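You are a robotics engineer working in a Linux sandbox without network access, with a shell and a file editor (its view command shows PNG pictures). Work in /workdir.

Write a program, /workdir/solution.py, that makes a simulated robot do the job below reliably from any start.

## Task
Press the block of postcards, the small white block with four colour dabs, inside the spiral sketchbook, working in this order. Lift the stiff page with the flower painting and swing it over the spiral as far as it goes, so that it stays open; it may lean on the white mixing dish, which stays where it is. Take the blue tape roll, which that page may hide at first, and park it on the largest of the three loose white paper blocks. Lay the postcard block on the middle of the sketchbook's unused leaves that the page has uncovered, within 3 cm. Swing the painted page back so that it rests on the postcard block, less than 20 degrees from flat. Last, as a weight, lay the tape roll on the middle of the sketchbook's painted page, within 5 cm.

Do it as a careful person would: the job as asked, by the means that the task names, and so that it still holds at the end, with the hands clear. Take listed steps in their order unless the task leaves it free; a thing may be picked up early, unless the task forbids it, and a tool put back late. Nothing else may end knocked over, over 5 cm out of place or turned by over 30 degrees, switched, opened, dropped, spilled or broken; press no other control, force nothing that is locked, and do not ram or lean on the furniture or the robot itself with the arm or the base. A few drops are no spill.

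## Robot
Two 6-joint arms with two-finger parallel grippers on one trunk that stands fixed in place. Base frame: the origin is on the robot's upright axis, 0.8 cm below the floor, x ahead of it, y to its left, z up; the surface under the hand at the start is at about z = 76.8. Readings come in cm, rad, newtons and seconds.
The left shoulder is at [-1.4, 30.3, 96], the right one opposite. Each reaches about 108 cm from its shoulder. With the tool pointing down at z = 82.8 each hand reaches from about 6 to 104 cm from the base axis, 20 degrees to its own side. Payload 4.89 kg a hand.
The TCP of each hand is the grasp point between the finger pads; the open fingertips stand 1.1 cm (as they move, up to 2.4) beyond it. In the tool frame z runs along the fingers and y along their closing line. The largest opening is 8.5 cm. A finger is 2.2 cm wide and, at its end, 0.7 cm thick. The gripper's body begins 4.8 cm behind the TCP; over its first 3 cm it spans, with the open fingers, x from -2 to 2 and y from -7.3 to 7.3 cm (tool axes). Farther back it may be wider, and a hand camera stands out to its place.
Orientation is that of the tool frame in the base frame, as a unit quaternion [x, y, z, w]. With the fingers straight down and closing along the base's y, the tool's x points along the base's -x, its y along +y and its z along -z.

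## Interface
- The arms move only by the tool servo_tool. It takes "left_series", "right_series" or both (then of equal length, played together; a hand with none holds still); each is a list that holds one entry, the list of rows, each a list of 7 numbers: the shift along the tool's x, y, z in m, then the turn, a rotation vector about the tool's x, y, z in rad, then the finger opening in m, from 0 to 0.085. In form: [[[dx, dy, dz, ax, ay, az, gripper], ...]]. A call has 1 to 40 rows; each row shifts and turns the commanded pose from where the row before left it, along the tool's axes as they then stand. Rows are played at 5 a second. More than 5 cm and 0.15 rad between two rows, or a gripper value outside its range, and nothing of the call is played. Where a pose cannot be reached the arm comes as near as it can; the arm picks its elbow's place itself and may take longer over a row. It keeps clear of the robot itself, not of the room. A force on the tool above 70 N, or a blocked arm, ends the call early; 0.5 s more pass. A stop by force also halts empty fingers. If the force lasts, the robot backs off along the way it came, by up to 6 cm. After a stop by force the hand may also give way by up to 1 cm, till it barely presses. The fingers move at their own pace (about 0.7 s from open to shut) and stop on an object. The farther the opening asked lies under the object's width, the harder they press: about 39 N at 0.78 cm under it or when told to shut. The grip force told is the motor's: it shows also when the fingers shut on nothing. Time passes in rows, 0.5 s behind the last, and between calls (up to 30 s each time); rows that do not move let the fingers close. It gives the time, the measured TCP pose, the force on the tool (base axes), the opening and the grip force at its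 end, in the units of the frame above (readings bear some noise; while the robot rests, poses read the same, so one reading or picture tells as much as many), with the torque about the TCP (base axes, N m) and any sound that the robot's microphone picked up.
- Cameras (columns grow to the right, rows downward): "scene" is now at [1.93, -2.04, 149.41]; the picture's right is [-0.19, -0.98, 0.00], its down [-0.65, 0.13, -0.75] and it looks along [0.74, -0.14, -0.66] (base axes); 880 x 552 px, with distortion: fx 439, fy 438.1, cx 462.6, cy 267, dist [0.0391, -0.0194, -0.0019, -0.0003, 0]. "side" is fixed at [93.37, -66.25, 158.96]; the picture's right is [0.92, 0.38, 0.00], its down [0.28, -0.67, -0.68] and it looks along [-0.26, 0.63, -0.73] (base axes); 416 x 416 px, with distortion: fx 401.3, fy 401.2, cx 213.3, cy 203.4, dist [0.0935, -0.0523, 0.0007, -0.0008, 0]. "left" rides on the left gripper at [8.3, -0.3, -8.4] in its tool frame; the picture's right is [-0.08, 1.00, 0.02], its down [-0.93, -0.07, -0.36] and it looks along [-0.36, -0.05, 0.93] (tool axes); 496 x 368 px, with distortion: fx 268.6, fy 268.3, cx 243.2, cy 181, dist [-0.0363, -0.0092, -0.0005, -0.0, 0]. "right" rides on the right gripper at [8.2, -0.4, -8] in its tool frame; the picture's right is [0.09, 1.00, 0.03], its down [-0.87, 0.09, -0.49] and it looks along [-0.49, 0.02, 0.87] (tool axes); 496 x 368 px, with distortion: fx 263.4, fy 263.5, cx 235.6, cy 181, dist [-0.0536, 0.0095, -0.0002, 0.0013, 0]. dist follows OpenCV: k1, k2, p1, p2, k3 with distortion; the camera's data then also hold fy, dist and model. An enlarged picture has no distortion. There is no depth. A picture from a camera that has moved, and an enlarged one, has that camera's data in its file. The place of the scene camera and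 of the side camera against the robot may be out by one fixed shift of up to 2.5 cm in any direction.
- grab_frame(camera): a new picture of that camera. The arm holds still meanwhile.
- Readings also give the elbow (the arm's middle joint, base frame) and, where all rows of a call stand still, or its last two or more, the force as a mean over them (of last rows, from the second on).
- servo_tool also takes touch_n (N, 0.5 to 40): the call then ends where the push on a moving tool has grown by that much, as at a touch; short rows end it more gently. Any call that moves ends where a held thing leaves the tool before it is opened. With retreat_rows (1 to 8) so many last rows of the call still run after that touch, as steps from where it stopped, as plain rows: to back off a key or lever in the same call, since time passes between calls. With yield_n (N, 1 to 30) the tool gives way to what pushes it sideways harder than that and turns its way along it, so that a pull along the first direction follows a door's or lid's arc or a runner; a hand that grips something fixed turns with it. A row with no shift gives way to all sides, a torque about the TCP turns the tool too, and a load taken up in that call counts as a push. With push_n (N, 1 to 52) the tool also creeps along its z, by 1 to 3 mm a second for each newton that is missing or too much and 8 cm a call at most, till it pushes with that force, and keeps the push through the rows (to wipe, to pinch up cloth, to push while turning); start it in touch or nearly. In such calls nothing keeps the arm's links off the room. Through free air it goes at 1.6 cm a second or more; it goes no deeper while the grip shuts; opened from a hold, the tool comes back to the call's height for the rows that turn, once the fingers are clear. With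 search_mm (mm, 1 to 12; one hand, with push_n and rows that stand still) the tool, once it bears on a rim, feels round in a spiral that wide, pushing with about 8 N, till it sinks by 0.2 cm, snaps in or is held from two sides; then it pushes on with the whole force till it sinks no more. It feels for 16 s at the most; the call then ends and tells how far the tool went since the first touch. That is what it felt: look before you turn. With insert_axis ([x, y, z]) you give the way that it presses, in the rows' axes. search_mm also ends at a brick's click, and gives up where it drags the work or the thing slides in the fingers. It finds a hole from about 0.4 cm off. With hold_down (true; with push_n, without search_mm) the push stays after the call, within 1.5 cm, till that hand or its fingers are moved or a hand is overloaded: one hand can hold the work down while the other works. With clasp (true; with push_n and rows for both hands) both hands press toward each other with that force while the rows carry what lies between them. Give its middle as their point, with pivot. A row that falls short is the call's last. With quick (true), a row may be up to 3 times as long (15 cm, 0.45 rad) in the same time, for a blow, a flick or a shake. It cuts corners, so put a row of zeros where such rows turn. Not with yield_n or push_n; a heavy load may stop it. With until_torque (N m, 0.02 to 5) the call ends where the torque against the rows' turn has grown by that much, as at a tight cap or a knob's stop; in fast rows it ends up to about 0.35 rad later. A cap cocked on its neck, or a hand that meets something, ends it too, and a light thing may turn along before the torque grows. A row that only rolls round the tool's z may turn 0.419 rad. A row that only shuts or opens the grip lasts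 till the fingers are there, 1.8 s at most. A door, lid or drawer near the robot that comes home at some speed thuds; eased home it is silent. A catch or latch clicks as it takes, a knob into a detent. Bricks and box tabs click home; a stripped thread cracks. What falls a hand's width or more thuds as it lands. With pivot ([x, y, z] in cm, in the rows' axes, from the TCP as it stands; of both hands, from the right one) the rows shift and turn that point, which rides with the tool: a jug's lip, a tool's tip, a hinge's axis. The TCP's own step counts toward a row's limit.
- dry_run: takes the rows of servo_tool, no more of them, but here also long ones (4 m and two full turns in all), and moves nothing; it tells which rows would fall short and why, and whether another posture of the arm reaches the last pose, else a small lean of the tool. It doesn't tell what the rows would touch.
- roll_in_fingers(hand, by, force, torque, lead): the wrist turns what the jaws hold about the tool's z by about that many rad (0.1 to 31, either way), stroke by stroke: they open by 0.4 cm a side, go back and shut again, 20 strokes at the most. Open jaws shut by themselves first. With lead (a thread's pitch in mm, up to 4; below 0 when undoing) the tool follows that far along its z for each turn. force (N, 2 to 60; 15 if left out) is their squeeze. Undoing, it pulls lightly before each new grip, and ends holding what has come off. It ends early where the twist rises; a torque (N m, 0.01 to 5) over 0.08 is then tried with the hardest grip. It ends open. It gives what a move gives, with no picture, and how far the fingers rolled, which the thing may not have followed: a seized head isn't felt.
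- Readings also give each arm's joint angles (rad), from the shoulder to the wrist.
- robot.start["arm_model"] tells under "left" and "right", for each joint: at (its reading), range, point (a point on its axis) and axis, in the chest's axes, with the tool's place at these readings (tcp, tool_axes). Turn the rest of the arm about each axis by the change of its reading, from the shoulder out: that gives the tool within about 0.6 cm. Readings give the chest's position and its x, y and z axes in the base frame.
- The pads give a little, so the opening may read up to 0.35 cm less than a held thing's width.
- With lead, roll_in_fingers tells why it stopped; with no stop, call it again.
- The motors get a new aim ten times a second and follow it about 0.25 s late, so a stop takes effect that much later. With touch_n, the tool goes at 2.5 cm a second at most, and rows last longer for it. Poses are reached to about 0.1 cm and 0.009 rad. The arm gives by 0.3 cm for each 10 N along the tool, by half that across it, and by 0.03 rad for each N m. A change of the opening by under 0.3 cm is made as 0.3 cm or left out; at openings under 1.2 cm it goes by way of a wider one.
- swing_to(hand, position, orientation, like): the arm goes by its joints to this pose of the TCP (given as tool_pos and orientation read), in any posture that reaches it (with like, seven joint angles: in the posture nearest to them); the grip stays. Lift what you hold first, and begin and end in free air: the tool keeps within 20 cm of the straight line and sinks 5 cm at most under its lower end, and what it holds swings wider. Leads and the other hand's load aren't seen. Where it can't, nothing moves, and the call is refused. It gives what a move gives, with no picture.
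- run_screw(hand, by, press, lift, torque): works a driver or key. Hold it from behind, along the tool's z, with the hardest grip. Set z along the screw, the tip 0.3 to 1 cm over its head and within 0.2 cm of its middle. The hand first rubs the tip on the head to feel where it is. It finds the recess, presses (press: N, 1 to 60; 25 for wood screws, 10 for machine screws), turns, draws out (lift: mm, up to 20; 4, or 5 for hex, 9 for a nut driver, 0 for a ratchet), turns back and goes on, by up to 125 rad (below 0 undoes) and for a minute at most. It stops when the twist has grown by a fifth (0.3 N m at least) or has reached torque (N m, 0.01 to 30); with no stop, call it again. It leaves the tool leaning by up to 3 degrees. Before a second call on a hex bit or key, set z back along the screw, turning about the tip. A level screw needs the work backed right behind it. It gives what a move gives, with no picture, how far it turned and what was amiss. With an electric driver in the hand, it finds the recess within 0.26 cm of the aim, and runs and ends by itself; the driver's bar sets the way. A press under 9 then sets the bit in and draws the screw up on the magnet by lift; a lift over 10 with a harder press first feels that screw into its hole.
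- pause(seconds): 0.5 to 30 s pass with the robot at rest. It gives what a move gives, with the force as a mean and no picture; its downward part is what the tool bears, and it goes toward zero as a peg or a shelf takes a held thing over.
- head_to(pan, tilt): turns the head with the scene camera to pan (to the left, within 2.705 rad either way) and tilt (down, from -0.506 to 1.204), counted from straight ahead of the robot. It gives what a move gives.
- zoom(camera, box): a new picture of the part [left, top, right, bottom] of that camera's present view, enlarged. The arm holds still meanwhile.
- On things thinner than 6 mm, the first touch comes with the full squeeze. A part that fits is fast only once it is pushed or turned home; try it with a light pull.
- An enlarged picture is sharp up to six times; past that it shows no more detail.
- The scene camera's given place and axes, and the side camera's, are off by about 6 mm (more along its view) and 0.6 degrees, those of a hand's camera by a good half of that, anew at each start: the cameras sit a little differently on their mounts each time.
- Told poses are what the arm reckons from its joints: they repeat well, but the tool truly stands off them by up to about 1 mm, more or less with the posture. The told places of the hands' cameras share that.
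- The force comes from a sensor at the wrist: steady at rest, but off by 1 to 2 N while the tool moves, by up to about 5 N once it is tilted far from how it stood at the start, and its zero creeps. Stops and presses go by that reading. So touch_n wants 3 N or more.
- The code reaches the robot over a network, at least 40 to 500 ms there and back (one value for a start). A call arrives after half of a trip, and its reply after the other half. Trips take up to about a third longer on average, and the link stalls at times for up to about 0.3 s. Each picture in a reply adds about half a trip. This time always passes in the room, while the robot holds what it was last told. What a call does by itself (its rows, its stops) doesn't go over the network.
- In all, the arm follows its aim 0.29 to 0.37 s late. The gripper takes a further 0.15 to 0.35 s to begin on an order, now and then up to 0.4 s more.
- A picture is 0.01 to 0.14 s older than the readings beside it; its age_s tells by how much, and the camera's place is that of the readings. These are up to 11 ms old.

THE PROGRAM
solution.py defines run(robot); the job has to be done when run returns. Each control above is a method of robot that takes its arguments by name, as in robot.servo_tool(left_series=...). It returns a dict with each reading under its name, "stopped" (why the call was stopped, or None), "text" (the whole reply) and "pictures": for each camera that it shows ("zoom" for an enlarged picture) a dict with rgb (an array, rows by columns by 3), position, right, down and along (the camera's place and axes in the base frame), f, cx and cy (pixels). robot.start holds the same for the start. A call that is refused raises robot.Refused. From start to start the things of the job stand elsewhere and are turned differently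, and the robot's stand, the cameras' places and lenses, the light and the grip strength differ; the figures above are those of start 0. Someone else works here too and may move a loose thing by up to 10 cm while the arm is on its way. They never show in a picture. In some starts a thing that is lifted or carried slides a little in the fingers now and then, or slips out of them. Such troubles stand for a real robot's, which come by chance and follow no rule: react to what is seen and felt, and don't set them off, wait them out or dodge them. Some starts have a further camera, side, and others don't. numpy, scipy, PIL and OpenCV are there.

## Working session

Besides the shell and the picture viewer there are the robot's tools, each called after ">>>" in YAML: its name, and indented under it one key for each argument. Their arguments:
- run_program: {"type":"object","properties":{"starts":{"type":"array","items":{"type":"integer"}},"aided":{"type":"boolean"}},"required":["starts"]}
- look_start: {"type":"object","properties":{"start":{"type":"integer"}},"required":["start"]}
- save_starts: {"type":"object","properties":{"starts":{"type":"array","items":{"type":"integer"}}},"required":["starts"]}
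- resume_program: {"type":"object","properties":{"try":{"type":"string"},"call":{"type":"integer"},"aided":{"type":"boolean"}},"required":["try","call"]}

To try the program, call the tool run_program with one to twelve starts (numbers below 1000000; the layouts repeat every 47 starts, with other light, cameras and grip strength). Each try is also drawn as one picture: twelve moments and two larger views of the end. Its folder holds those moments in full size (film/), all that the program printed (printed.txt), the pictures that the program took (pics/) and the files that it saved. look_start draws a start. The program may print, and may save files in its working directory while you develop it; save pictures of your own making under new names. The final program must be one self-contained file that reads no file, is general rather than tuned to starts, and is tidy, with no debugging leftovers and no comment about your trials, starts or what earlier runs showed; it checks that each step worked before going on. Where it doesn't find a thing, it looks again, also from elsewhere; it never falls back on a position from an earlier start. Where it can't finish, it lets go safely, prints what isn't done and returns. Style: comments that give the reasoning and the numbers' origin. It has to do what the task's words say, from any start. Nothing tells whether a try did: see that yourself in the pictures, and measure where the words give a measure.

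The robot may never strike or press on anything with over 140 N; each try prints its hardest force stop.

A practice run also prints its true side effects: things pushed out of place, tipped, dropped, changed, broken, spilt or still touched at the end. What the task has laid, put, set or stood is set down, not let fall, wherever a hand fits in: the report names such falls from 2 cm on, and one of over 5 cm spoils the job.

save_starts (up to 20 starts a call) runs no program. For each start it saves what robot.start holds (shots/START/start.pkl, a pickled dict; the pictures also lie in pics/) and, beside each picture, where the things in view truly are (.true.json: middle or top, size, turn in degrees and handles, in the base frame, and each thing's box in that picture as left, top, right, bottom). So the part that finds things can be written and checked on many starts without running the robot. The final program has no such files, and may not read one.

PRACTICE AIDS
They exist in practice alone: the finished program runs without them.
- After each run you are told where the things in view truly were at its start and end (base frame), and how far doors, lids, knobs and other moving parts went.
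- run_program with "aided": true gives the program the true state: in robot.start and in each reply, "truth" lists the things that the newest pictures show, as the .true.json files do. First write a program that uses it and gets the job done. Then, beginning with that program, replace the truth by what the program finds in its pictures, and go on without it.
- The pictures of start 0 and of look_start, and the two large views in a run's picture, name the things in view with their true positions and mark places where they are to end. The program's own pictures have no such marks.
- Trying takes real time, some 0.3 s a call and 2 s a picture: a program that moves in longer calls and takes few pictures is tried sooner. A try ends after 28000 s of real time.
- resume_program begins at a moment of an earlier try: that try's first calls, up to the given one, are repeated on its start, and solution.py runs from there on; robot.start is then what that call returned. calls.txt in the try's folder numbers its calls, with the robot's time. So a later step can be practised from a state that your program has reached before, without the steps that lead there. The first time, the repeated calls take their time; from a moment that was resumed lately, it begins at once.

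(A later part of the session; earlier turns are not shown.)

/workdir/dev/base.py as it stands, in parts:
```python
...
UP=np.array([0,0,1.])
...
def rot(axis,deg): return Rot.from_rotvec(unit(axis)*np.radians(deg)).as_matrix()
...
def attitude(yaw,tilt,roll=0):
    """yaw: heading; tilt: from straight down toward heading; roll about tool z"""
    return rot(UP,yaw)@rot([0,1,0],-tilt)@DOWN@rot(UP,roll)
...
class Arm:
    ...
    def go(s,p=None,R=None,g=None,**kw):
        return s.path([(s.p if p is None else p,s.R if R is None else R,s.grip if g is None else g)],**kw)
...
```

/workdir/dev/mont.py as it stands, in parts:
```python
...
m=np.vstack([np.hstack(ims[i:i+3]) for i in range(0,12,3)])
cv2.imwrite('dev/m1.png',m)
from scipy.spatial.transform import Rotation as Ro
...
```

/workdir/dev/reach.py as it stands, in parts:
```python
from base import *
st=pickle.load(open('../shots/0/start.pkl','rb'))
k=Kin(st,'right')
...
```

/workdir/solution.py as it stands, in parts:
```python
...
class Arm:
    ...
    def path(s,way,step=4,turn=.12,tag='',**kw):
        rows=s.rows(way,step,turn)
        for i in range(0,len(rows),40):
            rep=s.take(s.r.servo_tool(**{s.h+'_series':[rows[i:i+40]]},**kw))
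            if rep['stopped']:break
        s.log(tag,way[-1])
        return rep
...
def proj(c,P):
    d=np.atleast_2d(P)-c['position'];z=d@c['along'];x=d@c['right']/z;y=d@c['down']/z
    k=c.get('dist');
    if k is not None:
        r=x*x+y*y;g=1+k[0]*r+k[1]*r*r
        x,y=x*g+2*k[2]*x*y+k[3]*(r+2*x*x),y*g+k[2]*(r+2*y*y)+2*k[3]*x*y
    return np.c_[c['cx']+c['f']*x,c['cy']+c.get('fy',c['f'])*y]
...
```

```bash
cd /workdir/runs/004_start0; ls . pics; head -c 5000 printed.txt; cat calls.txt | cut -c1-150
```

```text
.:
calls.txt
film
film.png
grip.pkl
pics
printed.txt
solution.py

pics:
000_left.json
000_left.png
000_right.json
000_right.png
000_scene.json
000_scene.png
000_side.json
000_side.png
005_scene.json
005_scene.png
008_zoom.json
008_zoom.png
011_zoom.json
011_zoom.png
013_zoom.json
013_zoom.png
016_zoom.json
016_zoom.png
020_right.json
020_right.png
021_zoom.json
021_zoom.png
023_right.json
023_right.png
024_zoom.json
024_zoom.png
026_zoom.json
026_zoom.png
[{'name': 'painted page', 'centre': [93.2, -14.8, 82.9], 'handles': [[82.2, -23.9, 87.7]], 'moves': 'turns', 'axis': [-1.0, 0.0, 0.0], 'pivot': [93.1, -5.2, 77.4], 'now': 28.2, 'shut_open': [0.0, 180.0]}, {'name': 'masking tape', 'centre': [93.0, -15.4, 78.9], 'size': [11.2, 11.2, 2.5], 'yaw': -91.0, 'tilt': 0, 'foot_top_z': [77.6, 80.1]}, {'name': 'large paper block', 'centre': [62.2, 5.3, 77.4], 'size': [14.8, 21.0, 1.1], 'yaw': -132.0, 'tilt': 0, 'foot_top_z': [76.8, 77.9]}, {'name': 'postcard block', 'centre': [59.3, -27.2, 77.2], 'size': [10.5, 14.8, 0.8], 'yaw': -91.0, 'tilt': 0, 'foot_top_z': [76.8, 77.6]}, {'name': 'sketchbook', 'centre': [93.2, -15.9, 77.8], 'size': [23.6, 28.7, 1.9], 'yaw': -90.0, 'tilt': 0, 'foot_top_z': [76.8, 78.7]}]
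 left t 2.8 p [ 39.98  45.04 119.96] err [-0.02  0.04 -0.04] 0.2 F [-0.2 -0.3  0.1] op 8.52 0.0 q [-0.5  -0.41  0.    1.74  1.33  1.57 -0.5 ] None {}
 right t 5.7 p [ 54.96  -5.08 110.02] err [-0.04 -0.08  0.02] 0.0 F [-0.2 -0.1  0.2] op 8.52 0.0 q [0.43 0.26 0.   1.39 1.65 1.57 0.43] None {}
dict_keys(['stopped', 'text', 'time_s', 'left_tool_pos', 'left_orientation', 'left_force', 'left_torque', 'left_opening', 'left_grasp_force', 'left_joint angles', 'left_elbow', 'right_tool_pos', 'right_orientation', 'right_force', 'right_torque', 'right_opening', 'right_grasp_force', 'right_joint angles', 'right_elbow', 'chest position', 'chest axes', 'head pan, tilt', 'truth', 'pictures']) time_s: 6.9
left_tool_pos: [39.97, 45.02, 119.97]
left_orientation: [0.0, 1.0, 0.0, 0.0]
left_force: [-0.4, -0.1, -0.1]
left_torque: [0.03, -0.06, 0.0]
left_opening: 8.52
left_grasp_force: 0.0
left_joint angles: [-0.492, -0.405, 0.0, 1.742, 1.335, 1.571, -0.492]
left_elbow: [-8.39, 33.5, 135.1]
right_tool_pos: [54.96, -5.09, 110.02]
right_orientation: [0.0, 1.0, 0.0, 0.0]
right_force: [0.0, 0.0, 0.0]
right_torque: [0.01, -0.01, 0.0]
right_opening: 8.52
right_grasp_force: 0.0
right_joint angles: [0.426, 0.255, 0.0, 1.389, 1.644, 1.571, 0.426]
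right_elbow: [15.51, -36.9, 137.11]
chest position: [-0.01, -0.0, 96.0]
chest axes: [[1.0, 0.0, 0.0], [0.0, 1.0, 0.0], [0.0, 0.0, 1.0]]
head pan, tilt: [-0.002, 0.6] dict_keys([])
 right t 9.0 p [ 54.95  -5.06 110.07] err [-0.01  0.02  0.05] 0.3 F [ 1.3 -2.9  0.3] op 8.52 0.0 q [0.34 0.64 0.   0.8  0.81 1.36 0.27] None {}
 right t 10.9 p [ 54.93  -4.98 109.95] err [-0.02  0.08 -0.12] 0.1 F [ 1.5 -3.2  0. ] op 8.52 0.1 q [0.34 0.64 0.   0.8  0.81 1.36 0.27] None {}
time_s: 10.9
left_tool_pos: [39.97, 45.02, 119.97]
left_orientation: [0.0, 1.0, 0.0, 0.0]
left_force: [-0.2, -0.3, -0.1]
left_mean force: [-0.33, -0.12, -0.08]
left_torque: [0.06, -0.03, 0.01]
left_opening: 8.52
left_grasp_force: 0.1
left_joint angles: [-0.492, -0.405, 0.0, 1.742, 1.335, 1.571, -0.492]
left_elbow: [-8.39, 33.5, 135.1]
right_tool_pos: [54.93, -4.98, 109.95]
right_orientation: [-0.001, 0.946, 0.0, -0.323]
right_force: [1.5, -3.2, 0.0]
right_mean force: [1.38, -2.94, 0.17]
right_torque: [0.4, 0.14, -0.32]
right_opening: 8.52
right_grasp_force: 0.1
right_joint angles: [0.344, 0.644, 0.0, 0.798, 0.813, 1.363, 0.274]
right_elbow: [29.81, -32.7, 130.0]
right joints allow a turn about the tool's z of: [2.793, -3.316]
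chest position: [-0.01, -0.0, 96.0]
chest axes: [[1.0, 0.0, 0.0], [0.0, 1.0, 0.0], [0.0, 0.0, 1.0]]
head pan, tilt: [-0.002, 0.6] dict_keys([])
{'position': array([  2.78,  -0.01, 150.74]), 'right': array([-0., -1.,  0.]), 'down': array([-0.56,  0.  , -0.83]), 'along': array([ 0.83, -0.  , -0.56]), 'f': 1095.9, 'cx': 362.0, 'cy': 335.8, 'age_s': 0.116, 'rgb': (548, 880, 3)}
 right t 12.5 p [ 54.93  -4.97 109.95] err [0.   0.01 0.  ] 0.0 F [ 1.5 -3.   0.2] op 4.52 0.0 q [0.34 0.64 0.   0.8  0.81 1.36 0.27] None {}
time_s: 12.5
left_tool_pos: [39.97, 45.02, 119.97]
left_orientation: [0.0, 1.0, 0.0, 0.0]
left_force: [-0.3, -0.2, 0.2]
left_mean force: [-0.3, -0.09, -0.1]
left_torque: [0.05, -0.04, 0.0]
left_opening: 8.52
left_grasp_force: 0.1
left_joint angles: [-0.492, -0.405, 0.0, 1.742, 1.335, 1.571, -0.492]
left_elbow: [-8.39, 33.5, 135.1]
right_tool_pos: [54.93, -4.97, 109.95]
right_orientation: [-0.001, 0.946, 0.0, -0.323]
right_force: [1.5, -3.0, 0.2]
right_mean force: [1.44, -3.09, 0.07]
right_torque: [0.36, 0.12, -0.3]
right_opening: 4.52
right_grasp_force: 0.0
right_joint angles: [0.344, 0.644, 0.0, 0.798, 0.813, 1.363, 0.274]
right_elbow: [29.81, -32.7, 130.0]
right joints allow a turn about the tool's z of: [2.793, -3.316]
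chest position: [-0.01, -0.0, 96.0]
chest axes: [[1.0, 0.0, 0.0], [0.0, 1.0, 0.0], [0.0, 0.0, 1.0]]
head pan, tilt: [-0.002, 0.6] dict_keys([])
{'position': array([  2.78,  -0.01, 150.74]), 'right': array([-0., -1.,  0.]), 'down': array([-0.56,  0.  , -0.83]), 'along': array([ 0.83, -0.  , -0.56]), 'f': 1095.9, 'cx': 362.0, 'cy': 335.8, 'age_s': 0.1, 'rgb': (548, 880, 3)}
 right t 14.2 p [ 54.93  -4.97 109.95] err [0. 0. 0.] 0.0 F [ 1.5 -3.1  0. ] op 0.0 31.8 q [0.34 0.64 0.   0.8  0.81 1.36 0.27] None {}
time_s: 14.2
left_tool_pos: [39.97, 45.01 2.8 s servo_tool
2 5.7 s servo_tool
3 6.9 s head_to
4 7.0 s grab_frame
5 9.0 s servo_tool
6 10.9 s servo_tool
7 11.0 s zoom
8 12.5 s servo_tool
9 12.6 s zoom
10 14.2 s servo_tool
11 14.3 s zoom
12 17.9 s servo_tool
13 18.0 s zoom
14 21.6 s servo_tool
15 23.4 s servo_tool
16 23.5 s grab_frame
17 23.7 s zoom
18 25.1 s servo_tool
19 25.2 s grab_frame
20 25.3 s zoom
21 28.0 s servo_tool
22 28.1 s zoom
```

```bash
cd /workdir; cat > dev/g.py <<'E'
import pickle,numpy as np,cv2,sys
sys.path.insert(0,'.')
from solution import proj
D=pickle.load(open('runs/004_start0/grip.pkl','rb'))
ims=[]
for i,(g,p,R,c) in enumerate(D):
    a=R[:,1] if i<3 else R[:,0]
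    s=25
    U,V=np.meshgrid(np.arange(-11*s,13*s)/s,np.arange(-22*s,4*s)/s)
    P=p+U.reshape(-1,1)*a+V.reshape(-1,1)*R[:,2]
    uv=proj(c,P).reshape(*U.shape,2).astype('f4')
    im=cv2.remap(c['rgb'][...,::-1].copy(),uv[...,0],uv[...,1],cv2.INTER_LINEAR)
    im=(255*(im/255)**.55).astype('u1')
    for k in range(-10,13,2):
        cv2.line(im,((k+11)*s,0),((k+11)*s,2000),(0,200,0) if k else (0,0,255),1);cv2.putText(im,str(k),((k+11)*s,12),0,.45,(255,0,0))
    for k in range(-22,4,2):
        cv2.line(im,(0,(k+22)*s),(2000,(k+22)*s),(0,200,0) if k else (0,0,255),1);cv2.putText(im,str(k),(0,(k+22)*s),0,.45,(255,0,0))
    ims.append(im)
cv2.imwrite('dev/m1.png',np.vstack([np.hstack(ims[:2]),np.hstack(ims[2:])]))
r='runs/004_start0/pics/'
ims=[cv2.imread(r+n+'.png') for n in ('020_right','021_zoom','023_right','024_zoom')]
print([i.shape for i in ims])
ims=[cv2.resize(i,(744,552)) for i in ims]
cv2.imwrite('dev/m2.png',np.vstack([np.hstack(ims[:2]),np.hstack(ims[2:])]))
E
python3 dev/g.py
```

```text
[(368, 496, 3), (369, 496, 3), (368, 496, 3), (369, 496, 3)]
```

View /workdir/dev/m1.png

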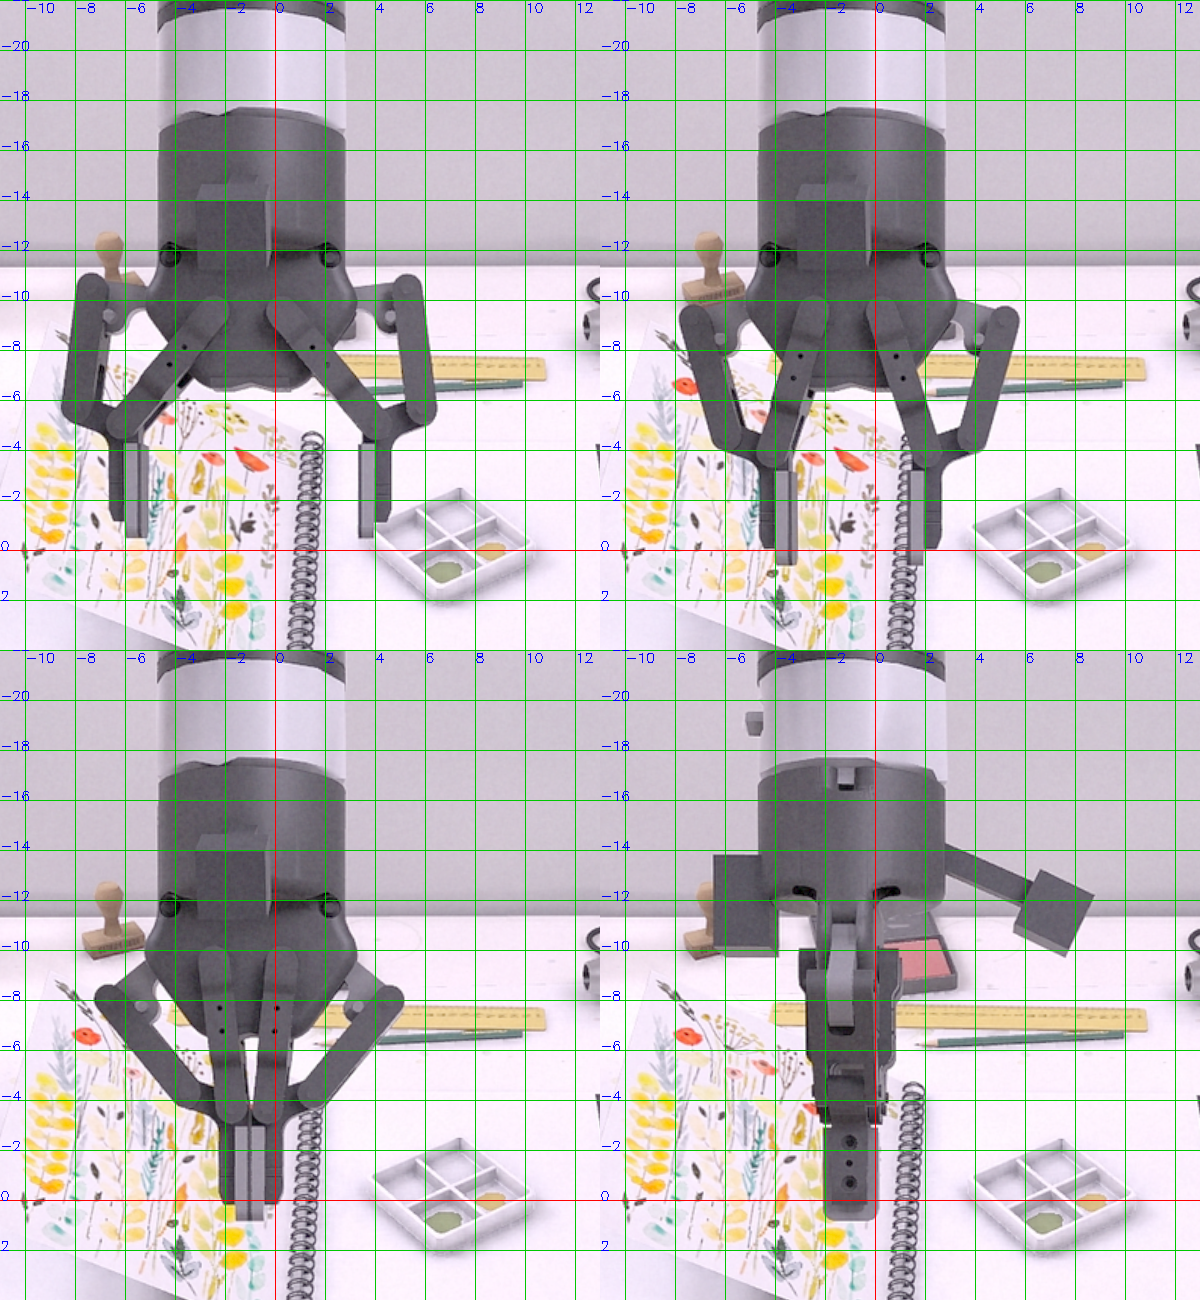

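View /workdir/dev/m2.png

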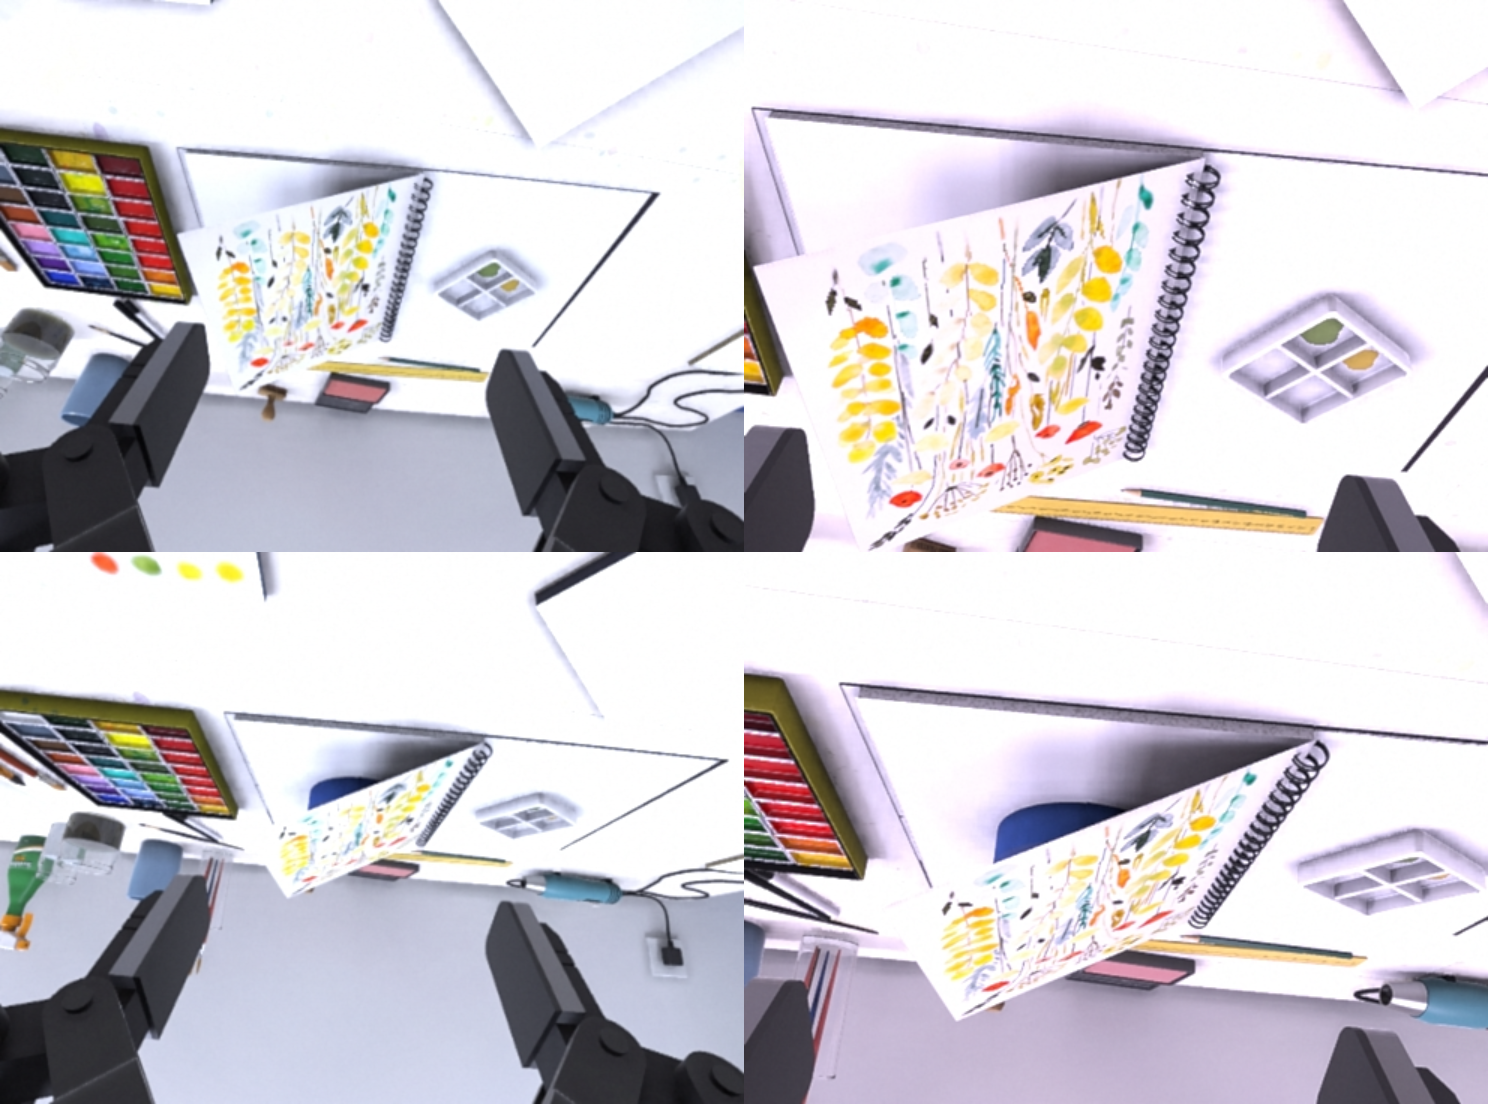

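View /workdir/runs/004_start0/pics/026_zoom.png

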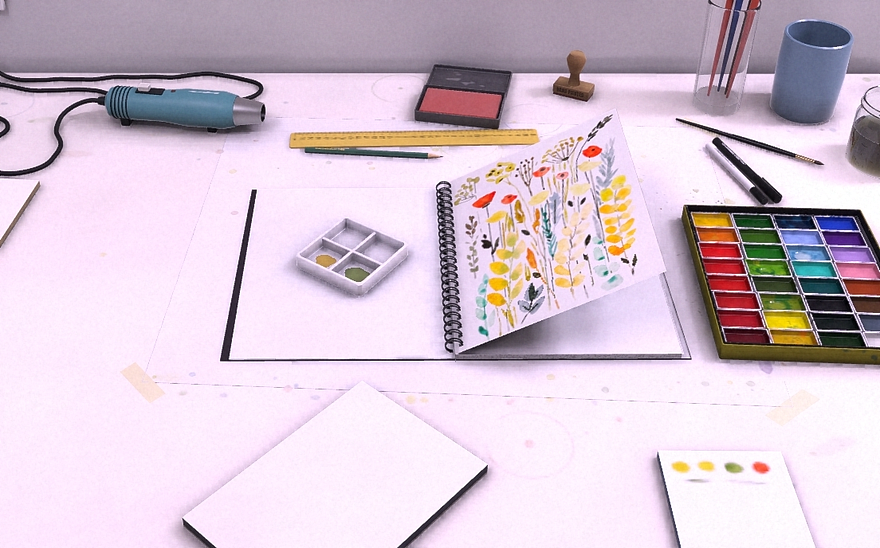

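```bash
cd /workdir; cat >> dev/base.py <<'E'
def proj(c,P):
    d=np.atleast_2d(P)-c['position'];z=d@c['along'];x=d@c['right']/z;y=d@c['down']/z
    k=c.get('dist');
    if k is not None:
        r=x*x+y*y;g=1+k[0]*r+k[1]*r*r
        x,y=x*g+2*k[2]*x*y+k[3]*(r+2*x*x),y*g+k[2]*(r+2*y*y)+2*k[3]*x*y
    return np.c_[c['cx']+c['f']*x,c['cy']+c.get('fy',c['f'])*y]
def tru(rep): return {t['name']:t for t in rep['truth']}
def show(rep,*names):
    T=tru(rep)
    for n in names:
        t=T.get(n,{});print('   ',n,t.get('centre'),{k:t[k] for k in('now','yaw','tilt','foot_top_z') if k in t})
E
cat > dev/rect.py <<'E'
from base import *
st=pickle.load(open('../shots/0/start.pkl','rb'))
import json
def load(f):
    c={k:(np.array(v) if isinstance(v,list) else v) for k,v in json.load(open(f+'.json')).items()};c['rgb']=cv2.imread(f+'.png')[...,::-1];return c
ims=[]
s=10
for c in (st['pictures']['right'],load('../runs/004_start0/pics/021_zoom')):
    Y,X=np.meshgrid(np.arange(30*s,-40*s,-1)/s,np.arange(115*s,40*s,-1)/s)
    P=np.c_[X.ravel(),Y.ravel(),X.ravel()*0+77]
    uv=proj(c,P).reshape(*X.shape,2).astype('f4')
    im=cv2.remap(c['rgb'][...,::-1].copy(),uv[...,0],uv[...,1],cv2.INTER_LINEAR)
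    for x in range(40,115,5): cv2.line(im,(0,(115-x)*s),(2000,(115-x)*s),(0,200,0));cv2.putText(im,str(x),(0,(115-x)*s),0,.45,(255,0,0))
    for y in range(-40,30,5): cv2.line(im,((30-y)*s,0),((30-y)*s,2000),(0,200,0));cv2.putText(im,str(y),((30-y)*s,12),0,.45,(255,0,0))
    ims.append(im)
cv2.imwrite('m1.png',np.hstack(ims))
E
(cd dev; python3 rect.py)
cat > dev/e2.py <<'E'
def run(robot):
    T=tru(robot.start)
    L=Arm(robot,'left');R=Arm(robot,'right')
    L.go([40,45,120])
    piv=np.array(T['painted page']['pivot']);yaw=T['sketchbook']['yaw']+90;zt=T['sketchbook']['foot_top_z'][0]
    B=rot(UP,yaw)
    EDGE=-14.0;g=5.0;r=18;tilt=45
    def fork(th,ins=1.6,below=0):
        # the finger under the page carries it
        roll=np.clip(90-th,-80,80)
        A=attitude(0,tilt,roll)
        rad=np.array([0,-np.cos(np.radians(th)),np.sin(np.radians(th))]);n=np.array([0,np.sin(np.radians(th)),np.cos(np.radians(th))])
        s=-np.clip((90-th)/25,-1,1)
        tip=A@np.array([0,s*g/2,2.15])
        # point on the pad's centre line, at the page's edge
        c=tip-A[:,2]*1.6/A[0,2]
        p=rad*r+n*(.3+s*below)+[EDGE+ins-1.6,0,0]-c
        return (piv+B@p,B@A,g)
    print(attitude(0,45,60))
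    a=fork(28.2,-3,0)
    R.path([(a[0]+[0,0,12],a[1],g),a],tag='pre')
    robot.grab_frame(camera='right')
    R.path([fork(28.2)],step=1,tag='in');show(R.rep,'painted page','sketchbook')
    robot.grab_frame(camera='right');robot.zoom(camera='side',box=[150,180,400,400])
    for t0,t1 in((28,60),(60,85),(85,110),(110,140),(140,155)):
        R.path([fork(t) for t in np.arange(t0+5,t1+1,5)],tag='arc%d'%t1);show(R.rep,'painted page','sketchbook')
    robot.grab_frame(camera='right');robot.zoom(camera='side',box=[150,130,400,350])
    R.path([fork(160),fork(160,-3)],step=.7,tag='out');show(R.rep,'painted page','sketchbook')
    print(R.rep['text'])
    R.go(R.p+[-2,0,15])
    # tape
    t=np.array(tru(R.rep)['masking tape']['centre']);
    A=attitude(10,25)
    gp=t-A[:,1]*4.7;gp[2]=zt+.8+3.0
    R.go(gp+[0,0,10],A,5.5,tag='hover')
    robot.grab_frame(camera='right');robot.zoom(camera='side',box=[150,180,400,400])
    R.go(gp,tag='down',step=2)
    R.go(g=0,tag='grip');show(R.rep,'masking tape')
    R.go(gp+[0,0,4],tag='lift',step=1);show(R.rep,'masking tape')
    robot.grab_frame(camera='right')
    l=np.array(T['large paper block']['centre'])
    pp=l-A[:,1]*4.7;pp[2]=zt+1.1+3
    R.path([(gp+[-22,0,4],A),(pp+[0,0,3],A)],step=3,tag='carry');show(R.rep,'masking tape')
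    R.go(pp-[0,0,.5],step=.3,touch_n=4,tag='set');show(R.rep,'masking tape')
    R.go(g=4.5)
    R.go(R.p+[0,0,12]);show(R.rep,'masking tape','painted page','large paper block')
    # drag
    c=np.array(T['postcard block']['centre'])
    A=attitude(0,0)
    R.go(c+[2,0,14],A,5);robot.grab_frame(camera='right')
    R.go(c+[2,0,4])
    R.go(c+[2,0,1.5],step=.25,touch_n=4,tag='touch');print(R.rep['text'])
    R.go(R.p+[-8,0,0],step=.8,push_n=8,tag='drag');show(R.rep,'postcard block');print(R.rep['text'])
    R.go(R.p+[0,0,12]);show(R.rep,'postcard block')
    robot.grab_frame(camera='right')
E
cat dev/base.py dev/e2.py > solution.py
```

```text
(no output)
```

View /workdir/dev/m1.png

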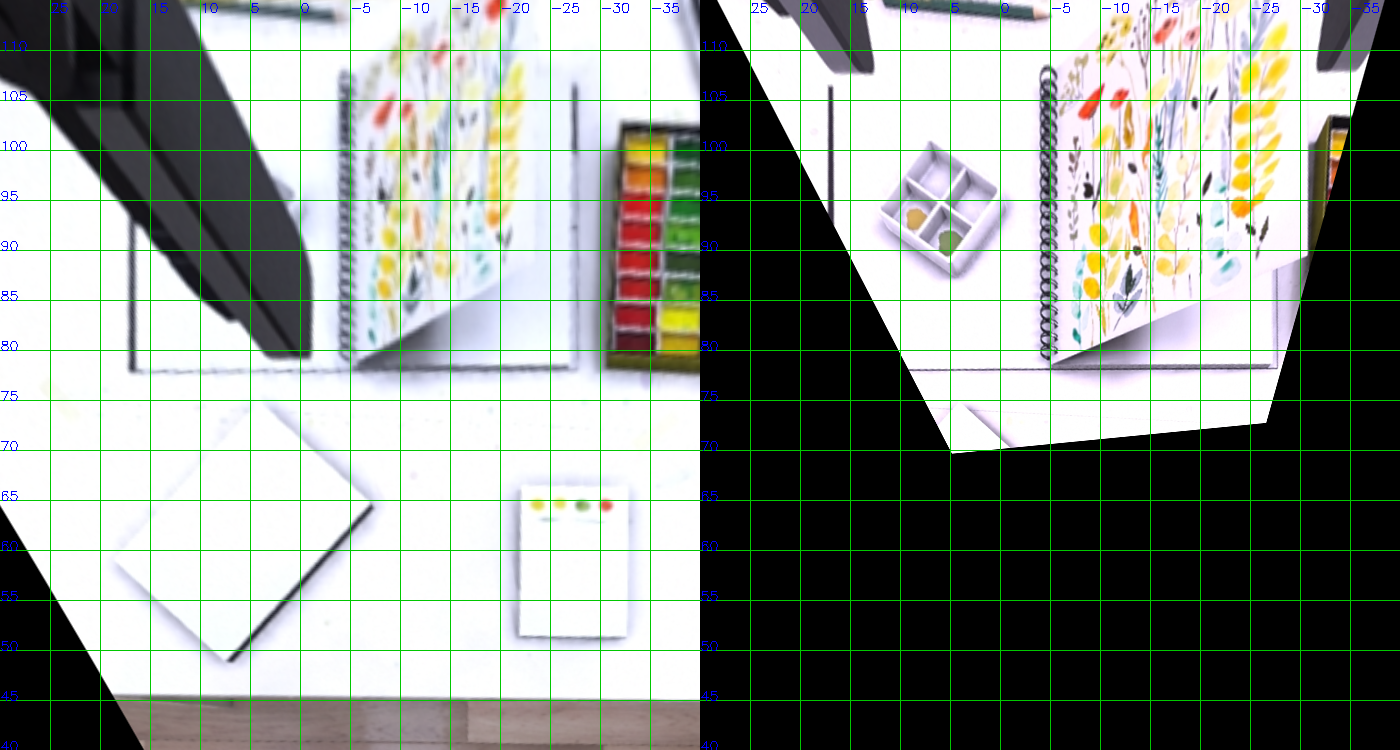

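>>> run_program:
  starts: [0]
  aided: true

```text
start 0: the program ran to its end; ended at 52 s after 33 calls; force stops 0; side effects: none; picture: runs/005_start0/film.png
truly, at the start (base frame, cm): painted page middle [93.2, -14.8, 82.9], turned to 28.2 degrees (shut 0.0, open 180.0); masking tape middle [93.0, -15.4, 78.9], turned -91.0 degrees; large paper block middle [62.2, 5.3, 77.4], turned -132.0 degrees; postcard block middle [59.3, -27.2, 77.2], turned -91.0 degrees; sketchbook middle [93.2, -15.9, 77.8], turned -90.0 degrees
truly, at the end (base frame, cm): painted page middle [93.2, 5.1, 81.4], turned to 158.0 degrees (shut 0.0, open 180.0); masking tape middle [62.9, 5.2, 79.2], turned -96.0 degrees; large paper block middle [62.2, 5.3, 77.4], turned -132.0 degrees; postcard block middle [52.3, -27.2, 77.2], turned -91.0 degrees; sketchbook middle [93.3, -15.8, 77.8], turned -90.0 degrees; crimson paint pan middle [80.5, -33.2, 77.7], turned -93.0 degrees; ochre yellow paint pan middle [80.3, -37.6, 77.7], turned -93.0 degrees; rose madder paint pan middle [83.2, -33.2, 77.7], turned -93.0 degrees; forest green paint pan middle [80.0, -42.1, 77.7], turned -93.0 degrees; lemon yellow paint pan middle [83.0, -37.7, 77.7], turned -93.0 degrees; white paint pan middle [79.8, -46.6, 77.7], turned -93.0 degrees; pine green paint pan middle [82.8, -42.4, 77.7], turned -93.0 degrees; carmine paint pan middle [86.0, -33.6, 77.7], turned -93.0 degrees; olive green paint pan middle [85.7, -38.1, 77.7], turned -93.0 degrees; blue grey paint pan middle [82.5, -46.9, 77.7], turned -93.0 degrees; black paint pan middle [85.5, -42.6, 77.7], turned -93.0 degrees
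truly, parts that move: painted page turns from 0 (shut) to 180 (open) degrees: 28.2 at the start, 28.2 to 158 on the way, 158 at the end; sketchbook cover turns from 0 (shut) to 180 (open) degrees: 180 at the start, 180 to 180 on the way, 180 at the end
.32 -27.21  79.7 ] err [ 0.02 -0.01  1.  ] 0.1 F [0.2 0.  0.7] op 5.0 0.1 q [0.02 0.49 0.   1.94 2.43 1.57 0.02] stopped in row 9 (right hand): the force on the tool changed by as much as was asked; the commanded pose now lies on the row's line, as far along as the tool got {}
time_s: 47.2
left_tool_pos: [39.96, 45.03, 119.97]
left_orientation: [0.0, 1.0, 0.0, 0.0]
left_force: [-0.1, 0.6, -0.3]
left_torque: [-0.08, -0.02, 0.0]
left_opening: 8.52
left_grasp_force: 0.1
left_joint angles: [-0.492, -0.405, 0.0, 1.742, 1.335, 1.571, -0.492]
left_elbow: [-8.4, 33.51, 135.1]
right_tool_pos: [61.32, -27.21, 79.7]
right_orientation: [-0.001, 1.0, 0.0, 0.001]
right_force: [0.2, 0.0, 0.7]
right_torque: [0.03, 0.04, 0.0]
right_opening: 5.0
right_grasp_force: 0.1
right_joint angles: [0.024, 0.489, 0.0, 1.937, 2.428, 1.571, 0.023]
right_elbow: [26.0, -40.79, 133.5]
right joints allow a turn about the tool's z of: [2.967, -2.967]
chest position: [-0.01, -0.0, 96.0]
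chest axes: [[1.0, 0.0, 0.0], [0.0, 1.0, 0.0], [0.0, 0.0, 1.0]]
head pan, tilt: [-0.192, 0.721]
stopped in row 9 (right hand): the force on the tool changed by as much as was asked; the commanded pose now lies on the row's line, as far along as the tool got
drag right t 50.0 p [ 53.48 -27.22  79.7 ] err [ 0.16 -0.01  0.  ] 0.2 F [ 1.9  0.1 12.7] op 5.04 1.3 q [0.03 0.36 0.   2.16 2.53 1.57 0.03] None {}
    postcard block [52.3, -27.2, 77.2] {'yaw': -91.0, 'tilt': 0, 'foot_top_z': [76.8, 77.6]}
time_s: 50.0
left_tool_pos: [39.96, 45.03, 119.97]
left_orientation: [0.0, 1.0, 0.0, 0.0]
left_force: [0.0, 0.3, -0.2]
left_torque: [-0.03, -0.01, 0.0]
left_opening: 8.52
left_grasp_force: 0.1
left_joint angles: [-0.492, -0.405, 0.0, 1.74, 1.335, 1.571, -0.492]
left_elbow: [-8.4, 33.51, 135.1]
right_tool_pos: [53.48, -27.22, 79.7]
right_orientation: [-0.001, 1.0, 0.0, 0.003]
right_force: [1.9, 0.1, 12.7]
right_torque: [0.01, 0.15, 0.0]
right_opening: 5.04
right_grasp_force: 1.3
right_joint angles: [0.028, 0.361, 0.0, 2.162, 2.529, 1.571, 0.026]
right_elbow: [20.99, -40.9, 135.79]
right joints allow a turn about the tool's z of: [2.967, -2.967]
chest position: [-0.02, 0.01, 96.0]
chest axes: [[1.0, 0.0, 0.0001], [0.0, 1.0, -0.0001], [-0.0001, 0.0001, 1.0]]
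head pan, tilt: [-0.192, 0.721]
 right t 51.4 p [ 53.37 -27.23  91.32] err [-0.11 -0.01 -0.38] 0.2 F [-0.2  0.3 -0.6] op 5.0 0.0 q [0.03 0.13 0.   2.05 2.19 1.57 0.03] None {}
    postcard block [52.3, -27.2, 77.2] {'yaw': -91.0, 'tilt': 0, 'foot_top_z': [76.8, 77.6]}
```

```bash
cd /workdir/runs/005_start0; grep -E ' t [0-9]|^    ' printed.txt | cut -c1-220; ls pics | grep png | tr '\n' ' '; cd /workdir; cat > dev/mm.py <<'E'
import cv2,numpy as np,sys,glob
d=sys.argv[1];cols=int(sys.argv[2]);W=int(sys.argv[3])
fs=sorted(glob.glob(d+'/pics/*.png'));fs=[f for f in fs if '/000_' not in f]
if len(sys.argv)>4: fs=[f for f in fs if eval(sys.argv[4],{'n':int(f.split('/')[-1][:3]),'f':f})]
H=W*3//4;ims=[]
for f in fs:
    a=cv2.imread(f);s=min(W/a.shape[1],H/a.shape[0]);a=cv2.resize(a,None,fx=s,fy=s,interpolation=cv2.INTER_AREA)
    b=np.zeros((H,W,3),'u1');a=a[:H,:W];b[:a.shape[0],:a.shape[1]]=a;cv2.putText(b,f.split('/')[-1][:-4],(3,14),0,.5,(0,0,255));ims.append(b)
while len(ims)%cols:ims.append(ims[0]*0)
cv2.imwrite('dev/m1.png',np.vstack([np.hstack(ims[i:i+cols]) for i in range(0,len(ims),cols)]))
E
python3 dev/mm.py runs/005_start0 4 400
```

```text
 left t 2.8 p [ 39.98  45.04 119.96] err [-0.02  0.04 -0.04] 0.2 F [-0.2 -0.3  0.1] op 8.52 0.0 q [-0.5  -0.41  0.    1.74  1.33  1.57 -0.5 ] None {}
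pre right t 6.3 p [ 76.15 -19.69  87.63] err [ 0.01  0.05 -0.02] 0.3 F [-0.1  1.5 -2.1] op 5.04 0.1 q [0.16 0.66 0.   1.86 3.3  1.69 1.2 ] None {}
in right t 8.3 p [ 80.73 -19.76  87.67] err [-0.01 -0.02  0.02] 0.3 F [-0.4  0.7 -1.6] op 5.04 0.3 q [0.15 0.72 0.   1.73 3.23 1.67 1.18] None {}
    painted page [93.3, -14.7, 83.1] {'now': 29.4}
    sketchbook [93.3, -15.8, 77.8] {'yaw': -90.0, 'tilt': 0, 'foot_top_z': [76.8, 78.7]}
arc60 right t 10.5 p [ 80.12 -12.34  93.66] err [ 0.    0.02 -0.02] 0.4 F [-0.4  1.  -2.3] op 5.04 0.0 q [0.27 0.66 0.   1.62 3.05 1.77 0.75] None {}
    painted page [93.2, -10.7, 87.1] {'now': 59.2}
    sketchbook [93.3, -15.8, 77.8] {'yaw': -90.0, 'tilt': 0, 'foot_top_z': [76.8, 78.7]}
arc85 right t 12.3 p [79.23 -5.96 95.41] err [0.02 0.01 0.1 ] 0.2 F [-0.2  0.6 -1.8] op 5.04 0.0 q [0.37 0.68 0.   1.54 2.96 1.83 0.36] None {}
    painted page [93.2, -6.9, 88.4] {'now': 79.7}
    sketchbook [93.3, -15.8, 77.8] {'yaw': -90.0, 'tilt': 0, 'foot_top_z': [76.8, 78.7]}
arc110 right t 14.2 p [79.67 -0.65 94.6 ] err [ 0.01 -0.01 -0.02] 0.2 F [-0.5  1.4 -2. ] op 5.04 0.0 q [ 0.44  0.75  0.    1.42  2.9   1.87 -0.03] None {}
    painted page [93.2, -1.0, 87.7] {'now': 111.2}
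    sketchbook [93.3, -15.8, 77.8] {'yaw': -90.0, 'tilt': 0, 'foot_top_z': [76.8, 78.7]}
arc140 right t 16.2 p [80.53  7.23 90.01] err [-0.    0.06 -0.  ] 0.1 F [-0.8  0.6 -2.1] op 5.04 0.4 q [ 0.53  0.92  0.    1.22  2.85  1.94 -0.48] None {}
    painted page [93.2, 3.3, 84.5] {'now': 139.1}
    sketchbook [93.3, -15.8, 77.8] {'yaw': -90.0, 'tilt': 0, 'foot_top_z': [76.8, 78.7]}
arc155 right t 17.6 p [80.73 10.2  86.32] err [-0.05  0.02  0.06] 0.2 F [-0.5  1.3 -1.4] op 5.04 0.2 q [ 0.56  1.02  0.    1.13  2.85  1.96 -0.71] None {}
    painted page [93.2, 4.8, 82.1] {'now': 153.9}
    sketchbook [93.3, -15.8, 77.8] {'yaw': -90.0, 'tilt': 0, 'foot_top_z': [76.8, 78.7]}
out right t 20.7 p [76.3  10.91 84.82] err [ 0.06 -0.05 -0.04] 0.3 F [ 0.   0.8 -1.6] op 5.04 0.0 q [ 0.6   0.98  0.    1.26  2.93  1.99 -0.77] None {}
    painted page [93.2, 5.1, 81.4] {'now': 158.0}
    sketchbook [93.3, -15.8, 77.8] {'yaw': -90.0, 'tilt': 0, 'foot_top_z': [76.8, 78.7]}
 right t 22.4 p [74.3  10.95 99.78] err [ 0.    0.04 -0.04] 0.0 F [-0.1  1.1 -2.1] op 5.04 0.0 q [ 0.62  0.75  0.    1.25  2.69  2.   -0.75] None {}
hover right t 25.1 p [ 94.08 -20.02  90.62] err [0.16 0.01 0.02] 0.4 F [ 0.   1.3 -0.4] op 5.52 0.0 q [ 0.09  0.92  0.    1.01  2.35  1.53 -0.09] None {}
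down right t 27.4 p [ 93.92 -20.05  80.68] err [ 0.   -0.02  0.08] 0.2 F [ 0.   1.2 -0.3] op 5.52 0.2 q [ 0.09  1.02  0.    1.07  2.53  1.53 -0.09] None {}
grip right t 29.4 p [ 93.85 -20.    80.67] err [-0.07  0.05 -0.01] 0.2 F [ 0.3  1.  -0.1] op 1.8 38.5 q [ 0.09  1.02  0.    1.07  2.53  1.53 -0.09] None {}
    masking tape [93.6, -15.5, 78.9] {'yaw': -95.0, 'tilt': 0, 'foot_top_z': [77.6, 80.2]}
lift right t 31.0 p [ 93.93 -20.02  84.51] err [ 0.01  0.01 -0.09] 0.1 F [-0.5  0.9 -2. ] op 1.8 38.6 q [ 0.09  0.98  0.    1.06  2.47  1.53 -0.09] None {}
    masking tape [93.6, -15.5, 82.8] {'yaw': -95.0, 'tilt': 0, 'foot_top_z': [81.5, 84.1]}
carry right t 35.1 p [63.1   0.72 83.92] err [0.08 0.05 0.02] 0.2 F [-0.5  0.8 -1.7] op 1.8 38.6 q [0.5  0.63 0.   1.76 2.81 1.7  0.3 ] None {}
    masking tape [62.9, 5.3, 82.2] {'yaw': -96.0, 'tilt': 3, 'foot_top_z': [80.5, 83.8]}
set right t 38.0 p [63.07  0.7  81.22] err [0.05 0.03 0.82] 0.1 F [-0.8  1.1 -0.9] op 1.8 38.6 q [0.5  0.68 0.   1.77 2.86 1.7  0.3 ] stopped in row 12 (right hand): the force on the tool changed by as much as was asked;
    masking tape [62.9, 5.3, 79.5] {'yaw': -96.0, 'tilt': 3, 'foot_top_z': [77.8, 81.1]}
 right t 39.6 p [63.07  0.7  81.24] err [0.   0.   0.02] 0.0 F [-0.7  1.4 -0.5] op 4.48 0.0 q [0.5  0.67 0.   1.77 2.86 1.7  0.3 ] None {}
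 right t 41.0 p [63.09  0.72 93.22] err [ 0.02  0.02 -0.02] 0.1 F [-0.1  1.3 -0.6] op 4.48 0.2 q [0.5  0.48 0.   1.7  2.6  1.7  0.3 ] None {}
    masking tape [62.9, 5.2, 79.2] {'yaw': -96.0, 'tilt': 0, 'foot_top_z': [77.9, 80.4]}
    painted page [93.2, 5.1, 81.4] {'now': 158.0}
    large paper block [62.2, 5.3, 77.4] {'yaw': -132.0, 'tilt': 0, 'foot_top_z': [76.8, 77.9]}
 right t 43.4 p [ 61.24 -27.22  91.28] err [-0.06 -0.02  0.08] 0.3 F [ 0.1  0.  -0.1] op 5.0 0.1 q [0.02 0.3  0.   1.84 2.15 1.57 0.02] None {}
 right t 44.9 p [ 61.32 -27.19  81.2 ] err [0.02 0.01 0.  ] 0.3 F [ 0.3 -0.1  0. ] op 5.0 0.1 q [0.02 0.46 0.   1.93 2.39 1.57 0.02] None {}
touch right t 47.2 p [ 61.32 -27.21  79.7 ] err [ 0.02 -0.01  1.  ] 0.1 F [0.2 0.  0.7] op 5.0 0.1 q [0.02 0.49 0.   1.94 2.43 1.57 0.02] stopped in row 9 (right hand): the force on the tool changed by as much as was ask
drag right t 50.0 p [ 53.48 -27.22  79.7 ] err [ 0.16 -0.01  0.  ] 0.2 F [ 1.9  0.1 12.7] op 5.04 1.3 q [0.03 0.36 0.   2.16 2.53 1.57 0.03] None {}
    postcard block [52.3, -27.2, 77.2] {'yaw': -91.0, 'tilt': 0, 'foot_top_z': [76.8, 77.6]}
 right t 51.4 p [ 53.37 -27.23  91.32] err [-0.11 -0.01 -0.38] 0.2 F [-0.2  0.3 -0.6] op 5.0 0.0 q [0.03 0.13 0.   2.05 2.19 1.57 0.03] None {}
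    postcard block [52.3, -27.2, 77.2] {'yaw': -91.0, 'tilt': 0, 'foot_top_z': [76.8, 77.6]}
000_left.png 000_right.png 000_scene.png 000_side.png 004_right.png 006_right.png 007_zoom.png 015_right.png 016_zoom.png 021_right.png 022_zoom.png 027_right.png 035_right.png 041_right.png 
```

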